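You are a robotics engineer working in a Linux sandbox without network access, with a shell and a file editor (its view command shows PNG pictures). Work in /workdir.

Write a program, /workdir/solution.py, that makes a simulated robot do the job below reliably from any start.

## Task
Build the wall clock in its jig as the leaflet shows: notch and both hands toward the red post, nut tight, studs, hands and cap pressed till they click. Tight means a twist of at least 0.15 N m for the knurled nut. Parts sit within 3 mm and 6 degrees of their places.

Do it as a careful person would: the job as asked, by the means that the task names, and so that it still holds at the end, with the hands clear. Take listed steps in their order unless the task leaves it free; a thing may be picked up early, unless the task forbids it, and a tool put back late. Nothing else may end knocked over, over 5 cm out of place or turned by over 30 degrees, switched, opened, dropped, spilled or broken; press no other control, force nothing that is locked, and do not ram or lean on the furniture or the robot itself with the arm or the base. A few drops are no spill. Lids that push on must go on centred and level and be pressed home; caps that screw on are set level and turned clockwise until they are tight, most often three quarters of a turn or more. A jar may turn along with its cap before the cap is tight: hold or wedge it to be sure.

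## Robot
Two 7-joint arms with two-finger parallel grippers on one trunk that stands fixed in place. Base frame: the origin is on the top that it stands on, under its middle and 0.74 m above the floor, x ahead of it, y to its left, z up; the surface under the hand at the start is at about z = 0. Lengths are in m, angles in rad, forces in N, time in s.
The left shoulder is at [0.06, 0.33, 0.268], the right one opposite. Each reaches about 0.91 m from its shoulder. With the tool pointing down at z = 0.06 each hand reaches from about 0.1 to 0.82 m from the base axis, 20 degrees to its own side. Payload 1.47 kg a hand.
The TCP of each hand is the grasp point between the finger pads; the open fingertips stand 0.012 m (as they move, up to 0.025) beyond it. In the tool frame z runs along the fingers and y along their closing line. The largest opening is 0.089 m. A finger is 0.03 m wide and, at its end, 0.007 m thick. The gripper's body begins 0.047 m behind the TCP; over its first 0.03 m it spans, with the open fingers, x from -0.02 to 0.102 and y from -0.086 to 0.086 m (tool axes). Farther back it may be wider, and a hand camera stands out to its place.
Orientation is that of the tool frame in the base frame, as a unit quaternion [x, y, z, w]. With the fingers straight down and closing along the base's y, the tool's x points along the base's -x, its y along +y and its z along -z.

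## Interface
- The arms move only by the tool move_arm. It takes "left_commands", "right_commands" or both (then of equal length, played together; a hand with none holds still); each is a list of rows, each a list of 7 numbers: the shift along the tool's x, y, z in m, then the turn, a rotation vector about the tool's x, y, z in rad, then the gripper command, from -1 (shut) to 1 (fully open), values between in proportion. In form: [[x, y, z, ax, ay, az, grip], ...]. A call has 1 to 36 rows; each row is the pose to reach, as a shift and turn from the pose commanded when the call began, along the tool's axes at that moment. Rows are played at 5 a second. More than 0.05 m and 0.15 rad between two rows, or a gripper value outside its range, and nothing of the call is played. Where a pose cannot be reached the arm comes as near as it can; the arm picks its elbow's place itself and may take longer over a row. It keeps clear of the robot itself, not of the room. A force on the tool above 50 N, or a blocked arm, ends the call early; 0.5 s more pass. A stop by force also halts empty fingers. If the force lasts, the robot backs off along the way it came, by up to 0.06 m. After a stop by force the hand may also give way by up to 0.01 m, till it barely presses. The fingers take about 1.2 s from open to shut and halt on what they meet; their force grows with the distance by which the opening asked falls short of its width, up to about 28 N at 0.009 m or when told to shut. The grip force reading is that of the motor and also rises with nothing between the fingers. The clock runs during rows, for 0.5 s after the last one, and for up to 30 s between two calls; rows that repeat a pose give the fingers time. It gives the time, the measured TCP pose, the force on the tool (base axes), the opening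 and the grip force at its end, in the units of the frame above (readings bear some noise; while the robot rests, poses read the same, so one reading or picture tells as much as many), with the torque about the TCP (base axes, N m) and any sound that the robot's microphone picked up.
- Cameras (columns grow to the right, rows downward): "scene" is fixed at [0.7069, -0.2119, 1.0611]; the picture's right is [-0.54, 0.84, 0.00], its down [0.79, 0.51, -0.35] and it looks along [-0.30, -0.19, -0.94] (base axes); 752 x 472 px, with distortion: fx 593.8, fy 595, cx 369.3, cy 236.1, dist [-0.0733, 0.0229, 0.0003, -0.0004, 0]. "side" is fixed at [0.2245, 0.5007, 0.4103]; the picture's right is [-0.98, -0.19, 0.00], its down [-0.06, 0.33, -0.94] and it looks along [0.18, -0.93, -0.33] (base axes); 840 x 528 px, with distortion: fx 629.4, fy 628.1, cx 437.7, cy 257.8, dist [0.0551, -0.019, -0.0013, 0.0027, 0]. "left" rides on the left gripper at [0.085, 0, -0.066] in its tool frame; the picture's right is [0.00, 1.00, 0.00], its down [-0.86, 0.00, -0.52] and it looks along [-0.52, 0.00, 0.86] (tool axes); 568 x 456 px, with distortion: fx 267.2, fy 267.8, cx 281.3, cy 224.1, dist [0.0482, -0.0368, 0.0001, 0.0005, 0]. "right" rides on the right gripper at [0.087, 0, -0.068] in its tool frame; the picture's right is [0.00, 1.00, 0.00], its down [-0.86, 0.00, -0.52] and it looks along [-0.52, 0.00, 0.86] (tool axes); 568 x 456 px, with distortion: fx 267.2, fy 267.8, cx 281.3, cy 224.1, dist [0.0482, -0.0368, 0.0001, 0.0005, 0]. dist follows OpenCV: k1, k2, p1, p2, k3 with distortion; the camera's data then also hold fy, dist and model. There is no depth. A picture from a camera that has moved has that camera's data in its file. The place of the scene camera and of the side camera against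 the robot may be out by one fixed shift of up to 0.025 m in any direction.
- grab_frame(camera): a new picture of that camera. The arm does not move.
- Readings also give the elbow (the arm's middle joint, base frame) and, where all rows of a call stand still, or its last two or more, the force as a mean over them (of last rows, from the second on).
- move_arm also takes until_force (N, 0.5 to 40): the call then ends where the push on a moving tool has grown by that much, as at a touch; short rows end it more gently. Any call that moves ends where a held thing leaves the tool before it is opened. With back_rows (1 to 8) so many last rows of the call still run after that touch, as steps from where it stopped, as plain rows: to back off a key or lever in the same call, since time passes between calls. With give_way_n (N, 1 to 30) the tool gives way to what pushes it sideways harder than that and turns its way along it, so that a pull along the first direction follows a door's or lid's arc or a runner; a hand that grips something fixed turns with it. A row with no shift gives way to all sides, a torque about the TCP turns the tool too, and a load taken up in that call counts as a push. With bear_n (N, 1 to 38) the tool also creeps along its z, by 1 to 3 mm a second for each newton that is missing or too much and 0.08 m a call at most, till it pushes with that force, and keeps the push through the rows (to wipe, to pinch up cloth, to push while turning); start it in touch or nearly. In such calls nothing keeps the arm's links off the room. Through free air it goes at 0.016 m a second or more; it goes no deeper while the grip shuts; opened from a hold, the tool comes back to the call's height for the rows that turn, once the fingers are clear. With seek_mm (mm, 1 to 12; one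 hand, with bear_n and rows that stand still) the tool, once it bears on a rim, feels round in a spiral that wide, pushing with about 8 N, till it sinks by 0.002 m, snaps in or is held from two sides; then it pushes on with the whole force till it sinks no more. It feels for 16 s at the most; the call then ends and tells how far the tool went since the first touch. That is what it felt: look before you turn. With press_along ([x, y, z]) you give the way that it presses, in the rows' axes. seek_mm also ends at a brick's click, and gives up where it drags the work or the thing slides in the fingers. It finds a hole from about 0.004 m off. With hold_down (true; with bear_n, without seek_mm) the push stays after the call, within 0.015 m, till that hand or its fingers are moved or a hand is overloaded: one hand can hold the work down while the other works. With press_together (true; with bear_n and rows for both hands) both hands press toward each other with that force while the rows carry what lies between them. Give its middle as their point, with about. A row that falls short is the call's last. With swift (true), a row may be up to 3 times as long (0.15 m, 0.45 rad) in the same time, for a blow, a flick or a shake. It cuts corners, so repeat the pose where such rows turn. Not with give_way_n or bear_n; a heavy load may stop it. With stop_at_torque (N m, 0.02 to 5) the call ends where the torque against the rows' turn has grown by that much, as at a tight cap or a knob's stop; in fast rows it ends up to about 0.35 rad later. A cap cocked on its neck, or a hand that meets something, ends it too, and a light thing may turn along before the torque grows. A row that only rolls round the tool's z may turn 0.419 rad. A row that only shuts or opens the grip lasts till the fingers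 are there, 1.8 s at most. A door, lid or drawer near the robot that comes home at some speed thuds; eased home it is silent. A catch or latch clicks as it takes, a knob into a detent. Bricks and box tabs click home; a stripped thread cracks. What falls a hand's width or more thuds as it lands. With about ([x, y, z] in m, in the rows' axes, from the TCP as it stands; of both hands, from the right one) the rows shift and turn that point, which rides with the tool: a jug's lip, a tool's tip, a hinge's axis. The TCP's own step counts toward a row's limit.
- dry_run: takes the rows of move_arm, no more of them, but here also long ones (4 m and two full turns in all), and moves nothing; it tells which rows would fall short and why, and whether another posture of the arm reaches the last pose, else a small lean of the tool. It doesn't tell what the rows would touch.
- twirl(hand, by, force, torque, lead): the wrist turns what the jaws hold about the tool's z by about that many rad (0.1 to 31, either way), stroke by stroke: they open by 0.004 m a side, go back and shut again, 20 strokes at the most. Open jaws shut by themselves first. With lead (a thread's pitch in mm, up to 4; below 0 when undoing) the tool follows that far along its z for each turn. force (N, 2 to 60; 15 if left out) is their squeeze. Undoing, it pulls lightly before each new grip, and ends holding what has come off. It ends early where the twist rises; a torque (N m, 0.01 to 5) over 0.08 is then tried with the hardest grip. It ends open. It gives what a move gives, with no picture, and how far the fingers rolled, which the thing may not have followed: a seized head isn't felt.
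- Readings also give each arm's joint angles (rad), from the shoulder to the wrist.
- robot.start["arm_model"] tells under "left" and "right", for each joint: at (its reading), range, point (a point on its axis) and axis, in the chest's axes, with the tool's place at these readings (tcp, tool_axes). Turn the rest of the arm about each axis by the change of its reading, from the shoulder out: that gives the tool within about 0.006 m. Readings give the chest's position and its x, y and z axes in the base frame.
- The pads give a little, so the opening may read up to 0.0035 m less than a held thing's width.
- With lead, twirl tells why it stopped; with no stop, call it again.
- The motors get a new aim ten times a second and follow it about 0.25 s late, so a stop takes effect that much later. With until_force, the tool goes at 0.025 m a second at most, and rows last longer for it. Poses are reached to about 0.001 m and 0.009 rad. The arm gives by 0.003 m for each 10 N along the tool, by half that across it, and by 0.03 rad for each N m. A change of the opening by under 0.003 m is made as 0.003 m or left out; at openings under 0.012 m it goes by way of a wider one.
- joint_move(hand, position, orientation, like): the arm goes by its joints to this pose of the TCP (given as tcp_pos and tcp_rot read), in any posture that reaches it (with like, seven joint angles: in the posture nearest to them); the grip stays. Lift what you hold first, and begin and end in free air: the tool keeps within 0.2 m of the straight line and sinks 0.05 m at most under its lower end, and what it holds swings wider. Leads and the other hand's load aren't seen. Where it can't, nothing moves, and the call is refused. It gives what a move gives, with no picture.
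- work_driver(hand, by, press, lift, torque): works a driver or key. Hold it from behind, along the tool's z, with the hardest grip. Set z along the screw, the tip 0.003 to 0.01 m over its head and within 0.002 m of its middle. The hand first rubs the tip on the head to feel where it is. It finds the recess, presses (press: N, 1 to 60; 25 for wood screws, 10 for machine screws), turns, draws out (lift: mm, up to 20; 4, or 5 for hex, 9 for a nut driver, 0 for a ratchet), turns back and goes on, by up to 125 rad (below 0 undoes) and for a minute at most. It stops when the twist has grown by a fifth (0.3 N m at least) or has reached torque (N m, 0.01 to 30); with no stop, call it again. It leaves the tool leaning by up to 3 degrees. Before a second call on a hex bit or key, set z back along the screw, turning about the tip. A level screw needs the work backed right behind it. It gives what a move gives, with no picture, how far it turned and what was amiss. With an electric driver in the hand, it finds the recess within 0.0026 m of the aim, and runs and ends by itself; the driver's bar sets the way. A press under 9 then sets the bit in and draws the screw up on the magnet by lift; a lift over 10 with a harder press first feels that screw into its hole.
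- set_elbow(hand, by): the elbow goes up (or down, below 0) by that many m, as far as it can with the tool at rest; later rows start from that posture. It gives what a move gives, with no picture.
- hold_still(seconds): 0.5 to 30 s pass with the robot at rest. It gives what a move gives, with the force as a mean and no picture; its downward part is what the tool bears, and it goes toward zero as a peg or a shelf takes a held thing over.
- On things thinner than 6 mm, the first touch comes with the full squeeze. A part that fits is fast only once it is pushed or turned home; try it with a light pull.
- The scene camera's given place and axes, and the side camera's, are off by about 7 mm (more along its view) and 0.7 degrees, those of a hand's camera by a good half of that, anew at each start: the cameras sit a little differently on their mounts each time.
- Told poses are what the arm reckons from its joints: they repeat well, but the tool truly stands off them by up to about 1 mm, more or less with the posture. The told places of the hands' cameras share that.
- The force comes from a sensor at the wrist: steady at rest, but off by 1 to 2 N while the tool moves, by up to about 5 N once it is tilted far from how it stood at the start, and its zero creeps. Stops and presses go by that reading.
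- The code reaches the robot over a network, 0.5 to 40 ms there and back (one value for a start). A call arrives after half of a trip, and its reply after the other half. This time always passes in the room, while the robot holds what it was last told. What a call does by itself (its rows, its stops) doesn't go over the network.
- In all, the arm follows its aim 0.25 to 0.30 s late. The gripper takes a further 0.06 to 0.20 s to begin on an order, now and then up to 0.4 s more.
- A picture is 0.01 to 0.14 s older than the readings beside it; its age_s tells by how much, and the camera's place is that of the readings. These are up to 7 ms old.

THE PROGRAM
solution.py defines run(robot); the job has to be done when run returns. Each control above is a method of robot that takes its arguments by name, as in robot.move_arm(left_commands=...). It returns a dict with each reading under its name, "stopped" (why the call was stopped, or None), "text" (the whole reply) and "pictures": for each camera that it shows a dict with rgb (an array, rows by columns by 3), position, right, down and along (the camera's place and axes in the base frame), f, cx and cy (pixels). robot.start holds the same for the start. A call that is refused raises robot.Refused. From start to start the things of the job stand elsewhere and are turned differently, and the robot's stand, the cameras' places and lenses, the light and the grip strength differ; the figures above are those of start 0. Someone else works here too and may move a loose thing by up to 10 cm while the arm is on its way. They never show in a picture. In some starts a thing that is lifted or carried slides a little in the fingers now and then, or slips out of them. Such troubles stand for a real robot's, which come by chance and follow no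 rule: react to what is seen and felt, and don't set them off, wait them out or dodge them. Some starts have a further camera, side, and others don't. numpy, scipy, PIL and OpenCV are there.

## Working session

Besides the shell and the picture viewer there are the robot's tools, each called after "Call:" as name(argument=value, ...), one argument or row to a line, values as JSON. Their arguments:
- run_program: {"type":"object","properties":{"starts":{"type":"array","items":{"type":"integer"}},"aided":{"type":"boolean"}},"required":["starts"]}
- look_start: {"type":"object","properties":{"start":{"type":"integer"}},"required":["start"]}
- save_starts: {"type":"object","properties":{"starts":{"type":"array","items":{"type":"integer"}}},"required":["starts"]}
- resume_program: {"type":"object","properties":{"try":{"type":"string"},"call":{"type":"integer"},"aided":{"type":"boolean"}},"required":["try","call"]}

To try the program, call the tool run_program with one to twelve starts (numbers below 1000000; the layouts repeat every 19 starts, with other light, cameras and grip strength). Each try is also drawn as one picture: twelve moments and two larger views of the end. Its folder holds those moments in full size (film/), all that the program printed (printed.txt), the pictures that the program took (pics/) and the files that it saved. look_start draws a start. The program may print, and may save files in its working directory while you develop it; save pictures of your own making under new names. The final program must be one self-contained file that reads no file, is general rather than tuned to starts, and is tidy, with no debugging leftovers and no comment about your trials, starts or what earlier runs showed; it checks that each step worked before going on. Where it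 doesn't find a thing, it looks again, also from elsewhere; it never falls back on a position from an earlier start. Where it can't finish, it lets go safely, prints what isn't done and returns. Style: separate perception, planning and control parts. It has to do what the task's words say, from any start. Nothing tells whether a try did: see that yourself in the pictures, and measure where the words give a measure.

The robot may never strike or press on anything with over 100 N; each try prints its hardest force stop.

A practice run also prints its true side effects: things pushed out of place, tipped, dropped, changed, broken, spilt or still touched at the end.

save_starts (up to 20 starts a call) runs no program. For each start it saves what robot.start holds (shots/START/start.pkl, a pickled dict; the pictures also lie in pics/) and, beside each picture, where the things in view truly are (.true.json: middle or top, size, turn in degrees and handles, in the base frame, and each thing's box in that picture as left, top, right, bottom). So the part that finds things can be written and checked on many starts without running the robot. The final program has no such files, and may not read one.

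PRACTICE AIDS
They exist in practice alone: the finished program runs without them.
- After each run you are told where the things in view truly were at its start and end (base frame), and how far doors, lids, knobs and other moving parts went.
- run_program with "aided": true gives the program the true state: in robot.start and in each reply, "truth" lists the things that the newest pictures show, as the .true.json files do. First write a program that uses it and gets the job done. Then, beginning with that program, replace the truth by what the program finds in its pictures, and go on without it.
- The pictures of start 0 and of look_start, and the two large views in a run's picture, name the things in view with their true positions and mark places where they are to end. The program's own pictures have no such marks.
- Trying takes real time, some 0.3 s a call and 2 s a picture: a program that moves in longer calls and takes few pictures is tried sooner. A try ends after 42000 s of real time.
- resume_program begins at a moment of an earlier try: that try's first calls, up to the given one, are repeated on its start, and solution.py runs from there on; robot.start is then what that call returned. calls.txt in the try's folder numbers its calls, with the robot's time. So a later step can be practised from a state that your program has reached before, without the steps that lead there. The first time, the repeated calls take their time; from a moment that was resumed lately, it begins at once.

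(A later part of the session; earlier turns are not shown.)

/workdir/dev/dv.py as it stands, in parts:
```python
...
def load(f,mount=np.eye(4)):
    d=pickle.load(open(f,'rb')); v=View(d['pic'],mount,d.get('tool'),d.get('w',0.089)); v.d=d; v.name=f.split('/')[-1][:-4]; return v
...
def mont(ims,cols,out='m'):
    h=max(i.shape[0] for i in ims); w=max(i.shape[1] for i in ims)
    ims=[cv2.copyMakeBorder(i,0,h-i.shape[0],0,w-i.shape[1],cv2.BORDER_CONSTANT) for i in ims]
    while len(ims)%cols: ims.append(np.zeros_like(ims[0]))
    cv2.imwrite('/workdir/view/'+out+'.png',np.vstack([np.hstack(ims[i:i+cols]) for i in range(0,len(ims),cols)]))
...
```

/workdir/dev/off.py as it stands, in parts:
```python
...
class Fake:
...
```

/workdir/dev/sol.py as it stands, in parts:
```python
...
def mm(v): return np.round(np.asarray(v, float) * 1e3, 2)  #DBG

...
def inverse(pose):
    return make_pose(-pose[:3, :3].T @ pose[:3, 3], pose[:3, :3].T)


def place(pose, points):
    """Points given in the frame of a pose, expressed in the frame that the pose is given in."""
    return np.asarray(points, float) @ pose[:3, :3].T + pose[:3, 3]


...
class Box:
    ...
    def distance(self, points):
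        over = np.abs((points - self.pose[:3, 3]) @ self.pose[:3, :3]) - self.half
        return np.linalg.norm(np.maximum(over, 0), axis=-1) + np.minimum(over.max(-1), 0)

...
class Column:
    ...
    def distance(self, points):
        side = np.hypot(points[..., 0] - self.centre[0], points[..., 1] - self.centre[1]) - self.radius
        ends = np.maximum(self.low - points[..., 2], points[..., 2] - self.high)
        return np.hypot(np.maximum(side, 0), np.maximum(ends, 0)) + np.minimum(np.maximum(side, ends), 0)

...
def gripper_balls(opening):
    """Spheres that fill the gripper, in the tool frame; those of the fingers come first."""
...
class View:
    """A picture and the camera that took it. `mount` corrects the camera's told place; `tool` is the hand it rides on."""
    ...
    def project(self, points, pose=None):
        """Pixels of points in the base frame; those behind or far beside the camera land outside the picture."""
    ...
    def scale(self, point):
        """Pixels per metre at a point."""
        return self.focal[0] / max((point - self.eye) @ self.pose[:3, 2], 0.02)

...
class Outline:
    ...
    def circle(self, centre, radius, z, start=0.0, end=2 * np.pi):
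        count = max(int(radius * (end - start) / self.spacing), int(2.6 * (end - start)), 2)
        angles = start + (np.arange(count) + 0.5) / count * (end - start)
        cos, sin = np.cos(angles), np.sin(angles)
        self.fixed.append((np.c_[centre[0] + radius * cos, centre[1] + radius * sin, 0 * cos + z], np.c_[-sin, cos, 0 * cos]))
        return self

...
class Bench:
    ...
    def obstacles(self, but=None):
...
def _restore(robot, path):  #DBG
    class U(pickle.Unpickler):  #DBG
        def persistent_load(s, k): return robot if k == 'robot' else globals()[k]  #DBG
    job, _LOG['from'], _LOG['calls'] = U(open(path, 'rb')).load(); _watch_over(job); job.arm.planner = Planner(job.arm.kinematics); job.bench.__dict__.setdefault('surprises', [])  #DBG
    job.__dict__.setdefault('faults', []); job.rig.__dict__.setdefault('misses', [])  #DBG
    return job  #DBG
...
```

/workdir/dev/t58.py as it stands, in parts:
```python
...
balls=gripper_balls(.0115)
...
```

```bash
cd /workdir && cat src/30_planning.py; cat dev/t58.py; sed -n '/^\[73[0-9] /p' runs/041_start9/log.txt | cut -c1-250; cat runs/041_start9/printed.txt | head
```

```text
# ======================================================================================================================
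# Planning
# ======================================================================================================================

class Kinematics:
    """Forward and inverse kinematics of one arm, for many postures at a time."""

    def __init__(self, start, side):
        model = start["arm_model"][side]
        chest = make_pose(start["chest position"], np.array(start["chest axes"], float).T)
        self.reference = np.array(model["at"], float)
        self.limits = np.array(model["range"], float)
        self.points = place(chest, model["point"])
        self.axes = unit(np.array(model["axis"], float) @ chest[:3, :3].T)
        self.shoulder = self.points[0]
        self.tool = chest @ make_pose(model["tcp"], Rotation.from_matrix(np.array(model["tool_axes"]).T).as_matrix())
        self.cross = np.cross(self.axes[:, None], -np.eye(3))
        elbow, wrist = self.points[3], self.points[5]
        forearm = self.axes[4] * ((elbow - wrist) @ self.axes[4])
        self.link_balls = [(2, self.shoulder + share * (self.points[2] - self.shoulder), 0.075) for share in (0.4, 0.7)]
        self.link_balls += [(3, elbow, 0.105), (3, wrist + 0.85 * forearm, 0.075)]
        self.link_balls += [(4, wrist + share * forearm, 0.06) for share in (0.6, 0.4, 0.2)]
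        self.link_balls += [(5, wrist + share * self.axes[5], 0.048) for share in (-0.04, 0.0, 0.04)]

    def links(self, postures):
        """How each link has moved away from the reference posture: (n, 7, 4, 4)."""
        angles = (np.atleast_2d(postures) - self.reference)[..., None, None]
        steps = np.tile(np.eye(4), (len(angles), 7, 1, 1))
        steps[..., :3, :3] += np.sin(angles) * self.cross + (1 - np.cos(angles)) * (self.cross @ self.cross)
        steps[..., :3, 3] = self.points - np.einsum("njab,jb->nja", steps[..., :3, :3], self.points)
        for joint in range(1, 7):
            steps[:, joint] = steps[:, joint - 1] @ steps[:, joint]
        return steps

    def forward(self, postures):
        return self.links(postures)[:, 6] @ self.tool

    def balls(self, postures, tool_balls):
        """Centres (n, m, 3) and radii (m) of the spheres that fill the arm's links and then the tool."""
        links = self.links(postures)
        tools = links[:, 6] @ self.tool
        on_links = np.stack([links[:, j, :3, :3] @ point + links[:, j, :3, 3] for j, point, _ in self.link_balls], 1)
        on_tool = np.einsum("nab,mb->nma", tools[:, :3, :3], tool_balls[:, :3]) + tools[:, None, :3, 3]
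        return np.concatenate([on_links, on_tool], 1), np.r_[[r for _, _, r in self.link_balls], tool_balls[:, 3]]

    def jacobian(self, links, tips):
        """How the joints move and turn the tool's tip; turns count as the way of a point 0.25 m out."""
        axes = np.einsum("njab,jb->nja", links[..., :3, :3], self.axes)
        points = np.einsum("njab,jb->nja", links[..., :3, :3], self.points) + links[..., :3, 3]
        return np.concatenate([np.cross(axes, tips[:, None] - points), 0.25 * axes], 2).transpose(0, 2, 1)

    def compliance(self, posture):
        """The matrix that tells how far the TCP shifts and turns under a force and a torque."""
        jacobian = self.jacobian(self.links(posture), self.forward(posture)[:, :3, 3])[0] * np.repeat([1, 4], 3)[:, None]
        return 1.35e-3 * jacobian @ jacobian.T + np.diag(np.repeat([2.2e-4, 0.03], 3))

    def solve(self, targets, seeds, steps=45, settle=0.12):
        """Postures for the target poses, from one seed each, and whether they reach them."""
        postures = np.array(seeds, float)
        low, high = self.limits.T
        for step in range(steps):
            links = self.links(postures)
            tools = links[:, 6] @ self.tool
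            error = np.c_[targets[:, :3, 3] - tools[:, :3, 3],
                          0.25 * turn_of(targets[:, :3, :3] @ tools[:, :3, :3].transpose(0, 2, 1))]
            jacobian = self.jacobian(links, tools[:, :3, 3])
            wish = np.maximum(low + 0.45 - postures, 0) - np.maximum(postures - high + 0.45, 0)
            wish[:, 2] -= settle * (postures[:, 2] - seeds[:, 2])
            wish *= step < steps - 8
            rest = error - np.einsum("nij,nj->ni", jacobian, wish)
            weights = np.linalg.solve(jacobian @ jacobian.transpose(0, 2, 1) + 2e-4 * np.eye(6), rest[..., None])
            change = wish + (jacobian.transpose(0, 2, 1) @ weights)[..., 0]
            change /= np.maximum(1, np.abs(change).max(1, keepdims=True) / 0.4)
            postures = np.clip(postures + change, low + 0.08, high - 0.08)
        return postures, np.linalg.norm(error, axis=1) < 5e-4

    def seeds(self, target):
        """Elbow-up postures that face the target, with the wrist set in various ways."""
        wrist = place(target, (0, 0, -0.25)) - self.shoulder
        facing = np.arctan2(wrist[1], wrist[0]) * np.sign(self.axes[0, 2])
        wrists = [(0.0, 1.2)] if target[2, 2] < -0.8 else [(0.0, 1.2), (0.0, -0.6), (1.5, 1.2), (-1.5, 1.2)]
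        shapes = [(0.0, 0.1, swivel, 2.0, roll, pitch) for swivel in (0.0, -0.7, 0.7) for roll, pitch in wrists]
        if np.hypot(*wrist[:2]) < 0.3:  # close in, the hand hangs under the forearm
            shapes += [(-side * 1.2 * swivel, -0.4, side * swivel, 2.7, -side * (3.1 - swivel), -0.7)
                       for side in (-1, 1) for swivel in (0.4, 0.8)]
        return np.array([(facing + shape[0], *shape[1:], spin) for shape in shapes for spin in (-2.0, 0.0, 2.0)])


class Planner:
    """Finds postures and joint paths that keep the arm, the gripper and its load clear of the room."""

    LINK_MARGIN = 0.012

    def __init__(self, kinematics):
        self.kinematics = kinematics
        shoulder = kinematics.shoulder
        self.own_base = [Column(shoulder, 0.068, 0, 0.17), Ball(shoulder, 0.105)]
        self.no_hand_zone = [Column(shoulder, 0.072, 0, 0.17), Column(shoulder, 0.089, 0.05, 0.17), Ball(shoulder, 0.137)]

    def gaps(self, postures, tool_balls, solids):
        """In each posture, the gap between each sphere and the solids, and last the least gap to the arm's own base."""
        centres, radii = self.kinematics.balls(postures, tool_balls)
        hand = len(self.kinematics.link_balls)
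        radii[:hand] += self.LINK_MARGIN
        own = np.c_[distance_to(self.own_base, centres[:, 5:hand]), distance_to(self.no_hand_zone, centres[:, hand:])]
        return np.c_[distance_to(solids, centres) - radii, (own - radii[5:]).min(1)]

    def strain(self, postures):
        """How awkward postures are: elbow swung out, joints near their limits, arm stretched."""
        low, high = self.kinematics.limits.T
        room = np.minimum(postures - low, high - postures)
        return (0.6 * postures[:, 2] ** 2 + 12 * (np.maximum(0.45 - room, 0) ** 2).sum(1)
                + 6 * np.maximum(0.75 - postures[:, 3], 0) ** 2)

    def postures(self, chains, tool_balls, solids, near, margin=0.0, travel_cost=0.03):
        """For each chain of poses that the arm is to pass in one sweep: (cost, postures), or (inf, None)."""
        chains = np.array(chains)
        seeds = [self.kinematics.seeds(chain[0]) for chain in chains]
        owner = np.repeat(np.arange(len(chains)), [len(group) for group in seeds])
        postures, cost, found = np.concatenate(seeds), np.zeros(len(owner)), []
        for stage in range(chains.shape[1]):
            before = postures
            postures, good = self.kinematics.solve(chains[owner, stage], before, steps=20 if stage else 45)
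            if stage:
                good &= np.abs(postures - before).max(1) < 1.0
            if good.any():
                good[good] = self.gaps(postures[good], tool_balls, solids).min(1) > margin
            found = [earlier[good] for earlier in found + [postures]]
            owner, postures = owner[good], postures[good]
            cost = np.maximum(cost[good], self.strain(postures))
            if not len(owner):
                return [(np.inf, None)] * len(chains)
        cost += travel_cost * np.abs(found[0] - near).sum(1)
        best = [(np.inf, None)] * len(chains)
        for index in np.argsort(-cost):
            best[owner[index]] = (cost[index], [stage[index] for stage in found])
        return best

    def path(self, start, goal, tool_balls, solids, loaded, roam, margin=0.012):
        """Postures between which straight joint moves lead from start to goal, or None. `roam` allows for detours."""
        ceiling = max(self.kinematics.forward([start, goal])[:, 2, 3].max() + 0.1, 0.55)
        gaps = self.gaps(np.array([start, goal]), tool_balls, solids) - 0.001
        at_start, at_goal = np.minimum(gaps, np.maximum(gaps.min(1, keepdims=True), 0))

        def free(first, last):
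            line = np.linspace(first, last, int(np.abs(last - first).max() / 0.035) + 2)
            needed = np.minimum(margin, np.minimum(at_start + 0.02 * np.abs(line - start).max(1, keepdims=True),
                                                   at_goal + 0.02 * np.abs(line - goal).max(1, keepdims=True)))
            return (self.kinematics.forward(line[::3])[:, 2, 3].max() < ceiling
                    and bool(np.all(self.gaps(line, tool_balls, solids) > needed)))

        route = self.low_path(start, goal, free) if loaded else None
        if route is not None:
            return route
        if free(start, goal):
            return [start, goal]
        for rise in (0.04, 0.1, 0.18, 0.28):
            ends = np.array([start, goal])
            above, reached = self.kinematics.solve(make_pose(rise * Z) @ self.kinematics.forward(ends), ends)
            route = [start, *above[reached], goal]
            if all(free(*leg) for leg in zip(route, route[1:])):
                return self.shorten(route, free)
        return self.explore(start, goal, free) if roam else None

    def low_path(self, start, goal, free):
        """A route on which the TCP goes nearly straight and no higher than it must, as suits carrying, or None."""
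        line = np.linspace(start, goal, int(np.abs(goal - start)[:6].max() / 0.5) + 4)
        tools = self.kinematics.forward(line)
        first, last = tools[[0, -1], :3, 3]
        for height in max(first[2], last[2]) + np.array([0.0, 0.025, 0.05, 0.09]):
            def low_and_free(*leg):
                points = self.kinematics.forward(np.linspace(*leg, 7))[:, :3, 3]
                bulge = np.linalg.norm((points - np.linspace(points[0], points[-1], 7))[:, :2], axis=1).max()
                return points[:, 2].max() < height + 0.025 and bulge < 0.06 and free(*leg)

            shares = np.linspace(0, 1, len(line) - 2)[:, None]
            tools[1:-1, :3, 3] = (first + shares * (last - first)) * (1, 1, 0) + height * Z
            postures, reached = self.kinematics.solve(tools[1:-1], line[1:-1])
            route = [start, *postures[reached], goal]
            if all(np.abs(leg[1] - leg[0])[:6].max() < 1.2 and low_and_free(*leg) for leg in zip(route, route[1:])):
                return self.shorten(route, low_and_free)
        return None

    def explore(self, start, goal, free):
        """Grows a random tree from either end until the two meet."""
        random = np.random.default_rng(0)
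        low, high = self.kinematics.limits.T
        low = np.maximum(low + 0.1, np.minimum(start, goal) - 0.9)
        high = np.minimum(high - 0.1, np.maximum(start, goal) + 0.9)
        trees = [[[start]], [[goal]]]
        for attempt in range(700):
            mine, other = trees[attempt % 2], trees[1 - attempt % 2]
            aim = random.uniform(low, high)
            branch = min(mine, key=lambda route: np.linalg.norm(route[-1] - aim))
            node = branch[-1] + (aim - branch[-1]) * min(1, random.uniform(0.2, 1.0) / np.linalg.norm(aim - branch[-1]))
            if not free(branch[-1], node):
                continue
            mine.append(branch + [node])
            partner = min(other, key=lambda route: np.linalg.norm(route[-1] - node))
            if free(node, partner[-1]):
                route = mine[-1] + partner[::-1]
                return self.shorten(route[::-1] if attempt % 2 else route, free)
        return None

    @staticmethod
    def shorten(route, free):
        short, index = [route[0]], 0
        while index < len(route) - 1:
            index = next(ahead for ahead in range(len(route) - 1, index, -1)
                         if ahead == index + 1 or free(route[index], route[ahead]))
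            short.append(route[index])
        return short


from off import *
job=sol._restore(Fake(9),'/workdir/runs/041_start9/state_09.pk'); b=job.bench; K=job.arm.kinematics; P=job.arm.planner
a,c=[pickle.load(open(glob.glob('/workdir/runs/041_start9/%04d_*.pkl'%n)[0],'rb')) for n in (736,741)]
print(a['q'],c['q']); print('leaflet est',mm(b.leaflet[:3,3]),np.degrees(yaw_of(b.leaflet)))
true=flat_pose(.64,.091,np.radians(-135+90))@flat_pose(-.0935,0); print('true',mm(true[:3,3]), mm(place(inverse(b.leaflet),true[:3,3])))
balls=gripper_balls(.0115)
route=P.path(a['q'],c['q'],balls,b.obstacles(),True,False)
for q in route: print(q.round(2),mm(K.forward(q)[0,:3,3]))
for q0,q1 in zip(route,route[1:]):
    line=np.linspace(q0,q1,11); ce,r=K.balls(line,balls)
    g=leaflet_solid(b.leaflet).distance(ce)-r; g2=leaflet_solid(true).distance(ce)-r
    print(mm(g.min(1)).round(),g.argmin(1)); print(mm(g2.min(1)).round()); print(mm(place(inverse(b.leaflet),ce[np.arange(11),g.argmin(1)])).round()[::2].tolist())
[730 1092 1151]     move_arm  p [374.9 563.4  26. ]  F [-0.2  0.1 -0.1] w 22.4 
[731 1093 1152]     move_arm  p [374.8 563.4  26. ]  F [-0.3  0.1  0.2] w 11.5 
[732 1094 1153]     hold_still {'seconds': 0.5} p [374.8 563.4  25.9]  F [-0.4  0.2  0.1] w 11.5 
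[732 1094 1153]   held [-16.65   0.32  19.91] 11.5
[733 1095 1154]     move_arm  p [374.7 563.1  61.2]  F [-0.1  0.2 -0.5] w 11.5 
[734 1096 1155]     move_arm  p [374.7 563.7  85.3]  F [-0.3  0.  -0.2] w 11.5 
[735 1097 1156]     hold_still {'seconds': 0.5} p [374.9 563.8  85.2]  F [-0.3 -0.3 -0.2] w 11.5 
[736 1097 1156]     TRUTH hour stud minus expected: tool [1.5 0.3 0.2] jig [-1.2 -0.8 -0.2] yaw -24 tilt 92 92 [0.058, 0.072]
[737 1099 1159]     joint_move  p [398.1 471.3 134.7]  F [-0.3  0.3 -0.2] w 11.5 
[738 1101 1161]     joint_move  p [445.1 286.2 110. ]  F [ 0.4  0.7 -0.6] w 11.5 the left wrist leant on something, up to 28 N
SKIPPED the rubber washer the arm found no way to the rubber washer
SKIPPED the hour hand the arm found no way to the hour hand
SKIPPED the minute hand the arm found no way to the minute hand
```

```bash
cd /workdir && cat > dev/t65.py <<'EOF'
from off import *
ims=[]
for run in ('041_start9','041_start1','040_start26','040_start32'):
    f=glob.glob('/workdir/runs/%s/*_heldface.pkl'%run)[0]; d=pickle.load(open(f,'rb'))
    job=sol._restore(Fake(int(run.split('start')[1])%19),'/workdir/runs/%s/state_09.pk'%run); K=job.arm.kinematics
    v=View(d['pic'],job.scout.scene_mount)
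    c,r=K.balls(d['q'],gripper_balls(d['w'])[-23:]); c=c[0]
    mid=v.project(place(d['tool_'],(0,0,-.22))).astype(int); lo=np.maximum(mid-(115,90),0); sc=3
    im=(255*(v.image[lo[1]:lo[1]+180,lo[0]:lo[0]+230,::-1]/255)**.7).astype(np.uint8); im=cv2.resize(im,None,fx=sc,fy=sc,interpolation=cv2.INTER_CUBIC)
    for p,rr in zip(c,r):
        cv2.circle(im,tuple(((v.project(p)-lo+.5)*sc).astype(int).tolist()),int(rr*v.scale(p)*sc),(0,255,0),1,cv2.LINE_AA)
    ims.append(im); print(place(inverse(d['tool_']),c[7:10]).round(3), d['q'])
mont(ims,2)
EOF
cd dev && python3 t65.py; python3 t58.py
```

```text
[[ 0.026  0.082 -0.247]
 [-0.013  0.075 -0.247]
 [-0.052  0.068 -0.247]] [-1.166  0.386  0.091  2.592  1.445  1.553 -1.401]
[[ 0.01   0.086 -0.247]
 [-0.027  0.072 -0.247]
 [-0.064  0.057 -0.247]] [ 0.679  0.63   0.031  2.103 -1.164  1.759  1.208]
[[-0.036 -0.078 -0.247]
 [ 0.004 -0.076 -0.247]
 [ 0.044 -0.074 -0.247]] [-1.101  0.307 -0.072  2.773  1.278  1.609  1.623]
[[-0.034 -0.079 -0.247]
 [ 0.006 -0.076 -0.247]
 [ 0.046 -0.072 -0.247]] [-1.126  0.325  0.016  2.726  0.99   1.616  1.653]
[-0.552 -0.005 -0.087  2.508  0.     0.642  2.503] [ 0.867  0.812 -0.23   1.866 -0.817  1.829  2.677]
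leaflet est [573.94 157.52   0.  ] -44.99404430488454
true [573.89 157.11   0.  ] [ 0.25 -0.33 -0.  ]
[-0.55 -0.   -0.09  2.51  0.    0.64  2.5 ] [375.   564.44  85.5 ]
[-0.03  0.17 -0.15  2.14 -0.35  1.35  2.46] [398.3  472.07 134.61]
[ 0.69  0.65 -0.2   1.76 -0.58  1.83  2.55] [444.91 287.32 134.61]
[ 0.87  0.81 -0.23  1.87 -0.82  1.83  2.68] [444.91 287.32 109.61]
[400. 388. 378. 369. 356. 344. 334. 324. 316. 310. 303.] [69 69 69 96 96 96 96 96 96 96 97]
[400. 388. 378. 369. 356. 344. 334. 325. 317. 310. 303.]
[[-391.0, 118.0, 133.0], [-367.0, 105.0, 135.0], [-327.0, 151.0, 174.0], [-301.0, 138.0, 175.0], [-279.0, 124.0, 180.0], [-246.0, 115.0, 206.0]]
[303. 280. 248. 217. 186. 157. 129. 102.  77.  54.  33.] [ 97  97 104 104 104 104 104 104 104 104 104]
[303. 280. 248. 217. 186. 157. 129. 102.  77.  54.  33.]
[[-246.0, 115.0, 206.0], [-147.0, 115.0, 315.0], [-90.0, 78.0, 289.0], [-39.0, 31.0, 263.0], [5.0, -25.0, 236.0], [39.0, -88.0, 208.0]]
[33. 29. 24. 20. 17. 14. 11.  9.  7.  5.  4.] [104 104 104 104 104 104 104 104 104 104 104]
[33. 29. 24. 21. 17. 14. 11.  9.  7.  5.  4.]
[[39.0, -88.0, 208.0], [35.0, -104.0, 185.0], [30.0, -119.0, 162.0], [24.0, -134.0, 141.0], [16.0, -148.0, 120.0], [7.0, -162.0, 99.0]]
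```

View /workdir/view/m.png

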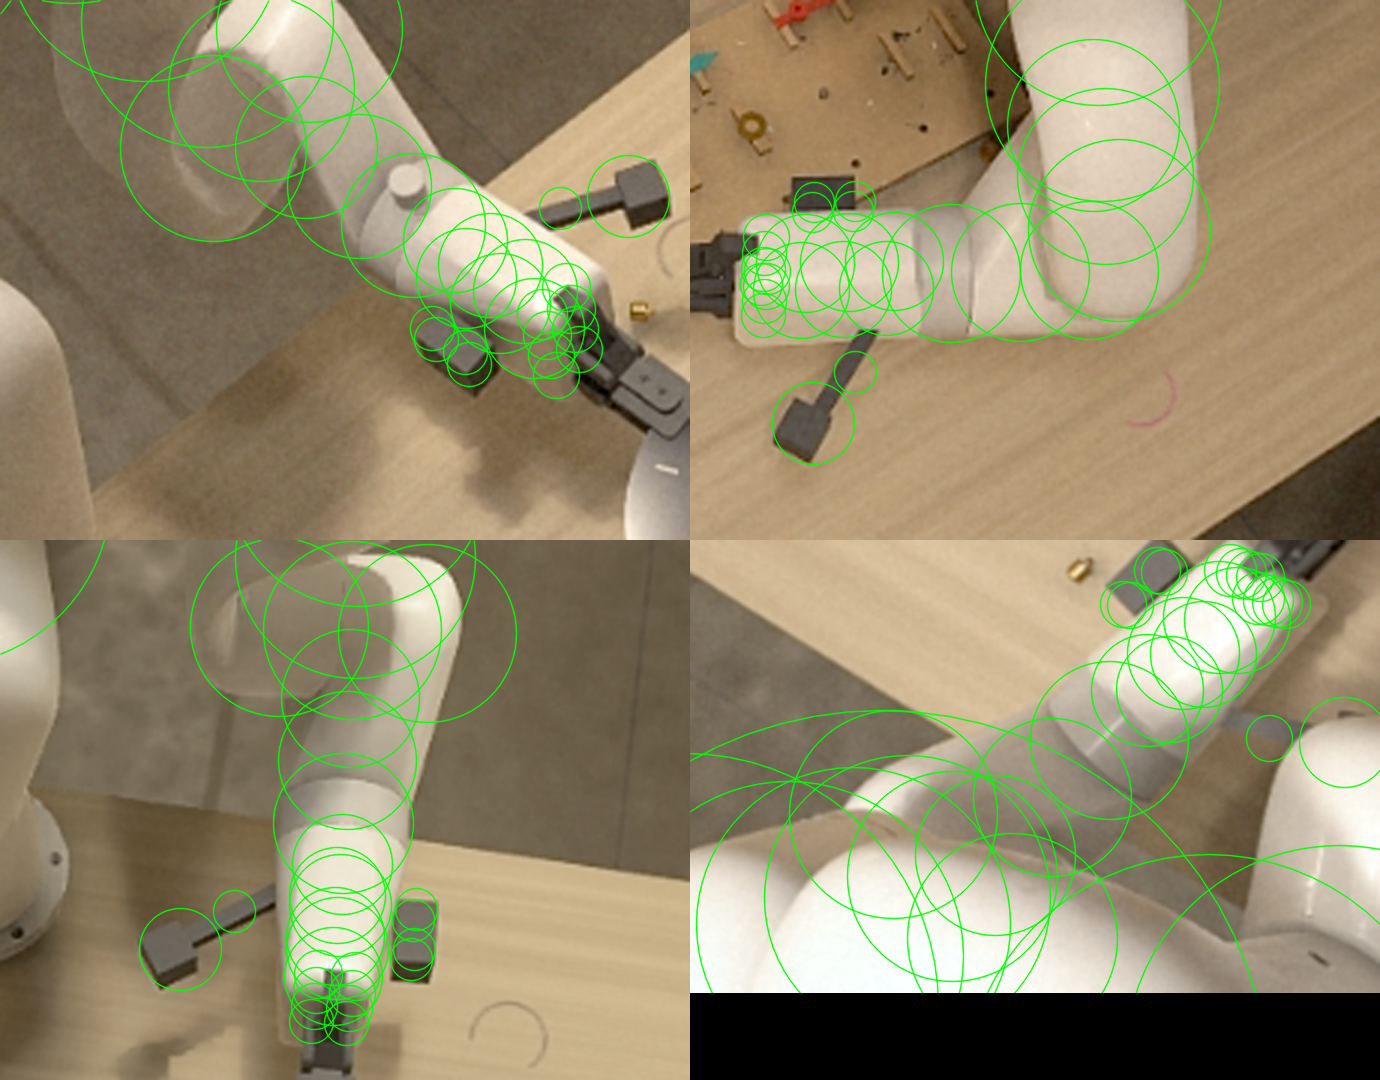

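```bash
cd /workdir && sed -n '/^\[10[78][0-9] /p;/^\[109[0-3] /p' runs/041_start8/log.txt | cut -c1-220; ls runs/041_start8/10[789]*; grep -h "leant" runs/*/log.txt | sed 's/.* the \(left\|right\)/\1/' | sort | uniq -c; grep -l "leant" runs/*/log.txt; grep -E "^ *108[3-5]" runs/041_start8/calls.txt | cut -c1-400
```

```text
[1070 1559 1878]     joint_move  p [211.6 -12.3 216.3]  F [-0.4  0.4 -0.6] w 30.0 stops so far: 1
[1071 1560 1878]     hold_still {'seconds': 0.5} p [211.7 -12.4 216.2]  F [-0.1  0.7 -0.6] w 30.0 stops so far: 1
[1072 1560 1879] survey 0.16349384098544234 0.18253079507278835 0.5375139977603584
[1073 1562 1880]     joint_move  p [ 468.2 -115.5  226.2]  F [-0.4  0.6 -0.4] w 30.0 stops so far: 1
[1074 1564 1881]     joint_move  p [ 618.4 -418.8  215.6]  F [-0.1  0.6 -0.6] w 30.0 stops so far: 1
[1075 1565 1881]     hold_still {'seconds': 0.5} p [ 618.5 -418.7  215.7]  F [-0.2  0.6 -0.6] w 30.0 stops so far: 1
[1076 1565 1882] survey 0.1511758118701008 0.10078387458006718 0.44568868980963045
[1077 1567 1883]     joint_move  p [ 471.4 -588.7  215.6]  F [-0.1  0.7 -0.6] w 30.0 stops so far: 1
[1078 1568 1883]     hold_still {'seconds': 0.5} p [ 471.9 -588.4  215.5]  F [-0.2  0.6 -0.6] w 30.0 stops so far: 1
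[1079 1568 1884] survey 0.09092945128779395 0.055991041433370664 0.3751399776035834
[1080 1571 1886]     joint_move  p [ 472.4 -588.8  494.3]  F [-0.3  0.7 -0.4] w 30.0 stops so far: 1
[1081 1573 1887]     joint_move  p [ 428.1 -257.7  540.5]  F [ 0.   0.4 -0.5] w 30.0 stops so far: 1
[1082 1574 1888]     joint_move  p [ 247.8 -127.1  540.3]  F [-0.2  0.6 -0.4] w 30.0 stops so far: 1
[1083 1576 1888]     joint_move  p [ 114.5 -117.1  494.9]  F [-0.2  0.6 -0.5] w 30.0 stops so far: 1
[1084 1578 1890]     joint_move  p [ 130.9 -103.8  280. ] OFF [ 26.56 -13.27 -60.88] 0.048 F [-0.2  0.5 -1.3] w 30.0 the right upper arm leant on something, up to 56 N | hardest press of base, trunk or arm so far: 55 N |
[1084 1578 1890] RAISED the arm ran into something
[1085 1580 1892]     hold_still {'seconds': 0.5} p [ 130.7 -103.5  279.5]  F [-0.1  0.5 -0.8] w 30.0 the right upper arm leant on something, up to 45 N | hardest press of base, trunk or arm so far: 55 N | stops so far: 2
[1086 1580 1893] no path False
[1086 1580 1893] no path False
[1086 1580 1893] no path False
[1087 1582 1895]     joint_move  p [ 131.3 -103.3  459.6]  F [-0.2  0.8 -0.9] w 30.0 the right upper arm leant on something, up to 43 N | hardest press of base, trunk or arm so far: 55 N | stops so far: 2
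[1088 1585 1896]     joint_move  p [301.6 -22.4 385.9]  F [-0.5  0.4 -0.2] w 30.0 hardest press of base, trunk or arm so far: 55 N | stops so far: 2
[1089 1587 1897]     joint_move  p [ 601.4 -273.5  215. ]  F [-0.2  1.  -0.5] w 30.0 hardest press of base, trunk or arm so far: 55 N | stops so far: 2
[1090 1588 1898]     hold_still {'seconds': 0.5} p [ 601.2 -273.   215.4]  F [-0.3  0.8 -0.6] w 30.0 hardest press of base, trunk or arm so far: 55 N | stops so far: 2
[1091 1588 1898] survey 0.2911534154535274 0.7088465845464725 0.2911534154535274
[1092 1591 1900]     joint_move  p [ 346.8 -134.4  215.7]  F [-0.1  0.8 -0.5] w 30.0 hardest press of base, trunk or arm so far: 55 N | stops so far: 2
[1093 1592 1900]     hold_still {'seconds': 0.5} p [ 347.3 -134.2  215.4]  F [-0.3  0.6 -0.5] w 30.0 hardest press of base, trunk or arm so far: 55 N | stops so far: 2
runs/041_start8/1072_survey.pkl
runs/041_start8/1076_survey.pkl
runs/041_start8/1079_survey.pkl
runs/041_start8/1086_v.pkl
runs/041_start8/1091_survey.pkl
runs/041_start8/1094_survey.pkl
runs/041_start8/1098_survey.pkl
      1 left wrist leant on something, up to 16 N | stopped in row 3 (left hand): it sank and bears again, or is held from two sides; the commanded pose is now the measured one
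      1 left wrist leant on something, up to 28 N
      1 right forearm leant on something, up to 15 N | stops so far: 1 | stopped in row 3 (right hand): the arm was blocked (hand on something outside); the commanded pose is now the measured one
      1 right upper arm leant on something, up to 43 N | hardest press of base, trunk or arm so far: 55 N | stops so far: 2
      1 right upper arm leant on something, up to 45 N | hardest press of base, trunk or arm so far: 55 N | stops so far: 2
      1 right upper arm leant on something, up to 56 N | hardest press of base, trunk or arm so far: 55 N | stops so far: 2 | stopped (right hand): the arm was blocked (upper arm on something outside); the commanded pose is now the measured one
runs/041_start8/log.txt
runs/041_start9/log.txt
1083 1579.9 s hold_still
1084 1579.9 s grab_frame
1085 1582.5 s joint_move
```

```bash
cd /workdir && grep -n "leant" runs/041_start9/log.txt runs/041_start8/log.txt | cut -c1-220; grep -n "stopped" runs/041_start8/log.txt | grep -v "as much as was asked\|sank and\|twist" | cut -c1-260; cat > dev/t66.py <<'EOF'
from off import *
job=sol._restore(Fake(8),'/workdir/runs/041_start8/state_15.pk'); b=job.bench; K=job.arm.kinematics; P=job.arm.planner
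d=pickle.load(open('/workdir/runs/041_start8/1086_v.pkl','rb')); q=d['q']; print(q, K.shoulder)
c,r=K.balls(q,gripper_balls(.03)[-3:]); c=c[0]
S=b.obstacles()
for i in range(len(c)):
    g=np.array([s.distance(c[i])-r[i] for s in S]); print(i,mm(c[i]).round(),r[i],'jig',mm(place(inverse(b.jig),c[i])).round(),g.argmin(),mm(g.min()))
print(K.points, K.reference)
for s in b.other_arm: print(s.__dict__)
EOF
cd dev; python3 t66.py; cd ..; ls runs/041_start8/film | head -20
```

```text
runs/041_start9/log.txt:838:[738 1101 1161]     joint_move  p [445.1 286.2 110. ]  F [ 0.4  0.7 -0.6] w 11.5 the left wrist leant on something, up to 28 N
runs/041_start9/log.txt:851:[750 1123 1212]     move_arm {'bear_n': 5, 'seek_mm': 3, 'press_along': [-0.999305254105385, -2.0360816218974228e-10, -0.037269412624456516]} p [443.6 314.4  87.1] OFF [-0.48 -0.66 -0.67] 0.05
runs/041_start8/log.txt:508:[425 718 917]     move_arm {'bear_n': 5, 'seek_mm': 3, 'press_along': [-0.9993587668107947, 2.3119629656860014e-09, -0.03580579839086555]} p [ 553.2 -470.7   88. ] OFF [-0.22  0.13  0.58] 0.06
runs/041_start8/log.txt:1285:[1084 1578 1890]     joint_move  p [ 130.9 -103.8  280. ] OFF [ 26.56 -13.27 -60.88] 0.048 F [-0.2  0.5 -1.3] w 30.0 the right upper arm leant on something, up to 56 N | hardest press of base
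runs/041_start8/log.txt:1287:[1085 1580 1892]     hold_still {'seconds': 0.5} p [ 130.7 -103.5  279.5]  F [-0.1  0.5 -0.8] w 30.0 the right upper arm leant on something, up to 45 N | hardest press of base, trunk or arm s
runs/041_start8/log.txt:1291:[1087 1582 1895]     joint_move  p [ 131.3 -103.3  459.6]  F [-0.2  0.8 -0.9] w 30.0 the right upper arm leant on something, up to 43 N | hardest press of base, trunk or arm so far: 55 N | st
457:[379 653 826]     move_arm {'stop_at_torque': 0.19} p [ 498.1 -393.1   99.7] OFF [0.2  0.25 0.1 ] 0.224 F [ 0.   0.6 -0.4] w 24.3 stopped in row 4 (right hand): the torque grew by the amount asked; the commanded pose is now the measured one
458:[379 653 826] nut check True stopped in row 4 (right hand): the torque grew by the amount asked; the commanded pose is now the measured one [-0.1556  0.0617  1.4894] [-0.09 -0.06  0.  ]
508:[425 718 917]     move_arm {'bear_n': 5, 'seek_mm': 3, 'press_along': [-0.9993587668107947, 2.3119629656860014e-09, -0.03580579839086555]} p [ 553.2 -470.7   88. ] OFF [-0.22  0.13  0.58] 0.060 F [-0.2  0.6  0.2] w 11.8 the right tool went since the first 
1285:[1084 1578 1890]     joint_move  p [ 130.9 -103.8  280. ] OFF [ 26.56 -13.27 -60.88] 0.048 F [-0.2  0.5 -1.3] w 30.0 the right upper arm leant on something, up to 56 N | hardest press of base, trunk or arm so far: 55 N | stops so far: 2 | stopped (right h
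[ 2.194 -1.012 -0.456  2.553 -0.555  1.649  1.974] [ 0.06   -0.33    0.2678]
0 [ 118. -411.  330.] 0.075 jig [ 281. -256.  330.] 38 38.41
1 [ 162. -471.  377.] 0.075 jig [ 293. -183.  377.] 38 61.45
2 [ 209. -498.  463.] 0.105 jig [ 279. -130.  463.] 5 76.45
3 [ 217. -438.  534.] 0.075 jig [ 231. -167.  534.] 5 153.91
4 [ 185. -359.  533.] 0.06 jig [ 197. -245.  533.] 5 202.94
5 [ 160. -295.  531.] 0.06 jig [ 170. -308.  531.] 5 230.16
6 [ 135. -231.  530.] 0.06 jig [ 143. -371.  530.] 4 190.43
7 [ 146. -153.  536.] 0.048 jig [  79. -418.  536.] 4 193.12
8 [ 110. -168.  529.] 0.048 jig [ 115. -434.  529.] 4 173.74
9 [  73. -182.  522.] 0.048 jig [ 152. -449.  522.] 4 160.33
10 [ 98. -99. 446.] 0.04 jig [  75. -491.  446.] 1 132.58
11 [ 90. -98. 485.] 0.04 jig [  80. -497.  485.] 1 134.27
12 [ 82. -97. 525.] 0.04 jig [  85. -503.  525.] 1 135.98
[[ 0.06   -0.33    0.2678]
 [ 0.06   -0.33    0.2678]
 [ 0.0239 -0.2211  0.5375]
 [ 0.0683 -0.2446  0.5529]
 [ 0.3631 -0.4352  0.5454]
 [ 0.3631 -0.4352  0.5454]
 [ 0.4243 -0.4802  0.4483]] [-1.2517 -0.4021  0.724   2.1239  0.2695  1.335   2.5082]
{'centre': array([-0.0003,  0.3141,  0.3672]), 'radius': np.float64(0.075)}
{'centre': array([-0.0453,  0.3023,  0.4417]), 'radius': np.float64(0.075)}
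{'centre': array([-0.048 ,  0.3038,  0.5441]), 'radius': np.float64(0.105)}
{'centre': array([-0.0478,  0.3058,  0.637 ]), 'radius': np.float64(0.075)}
{'centre': array([0.0206, 0.3274, 0.6837]), 'radius': np.float64(0.06)}
{'centre': array([0.0753, 0.3447, 0.7211]), 'radius': np.float64(0.06)}
{'centre': array([0.1301, 0.362 , 0.7585]), 'radius': np.float64(0.06)}
{'centre': array([0.1968, 0.3411, 0.7959]), 'radius': np.float64(0.048)}
{'centre': array([0.1848, 0.3793, 0.7959]), 'radius': np.float64(0.048)}
{'centre': array([0.1728, 0.4174, 0.7959]), 'radius': np.float64(0.048)}
{'centre': array([0.2575, 0.402 , 0.5993]), 'radius': np.float64(0.11)}
{'centre': array([0.2574, 0.4021, 0.6993]), 'radius': np.float64(0.11)}
{'centre': array([0.2572, 0.4021, 0.7993]), 'radius': np.float64(0.11)}
{'centre': array([0.0598, 0.33  , 0.2678]), 'radius': 0.1, 'low': 0, 'high': 0.37}
00_0s.png
01_57s.png
02_152s.png
03_222s.png
04_327s.png
05_457s.png
06_769s.png
07_949s.png
08_1167s.png
09_1435s.png
10_1959s.png
11_2109s.png
```

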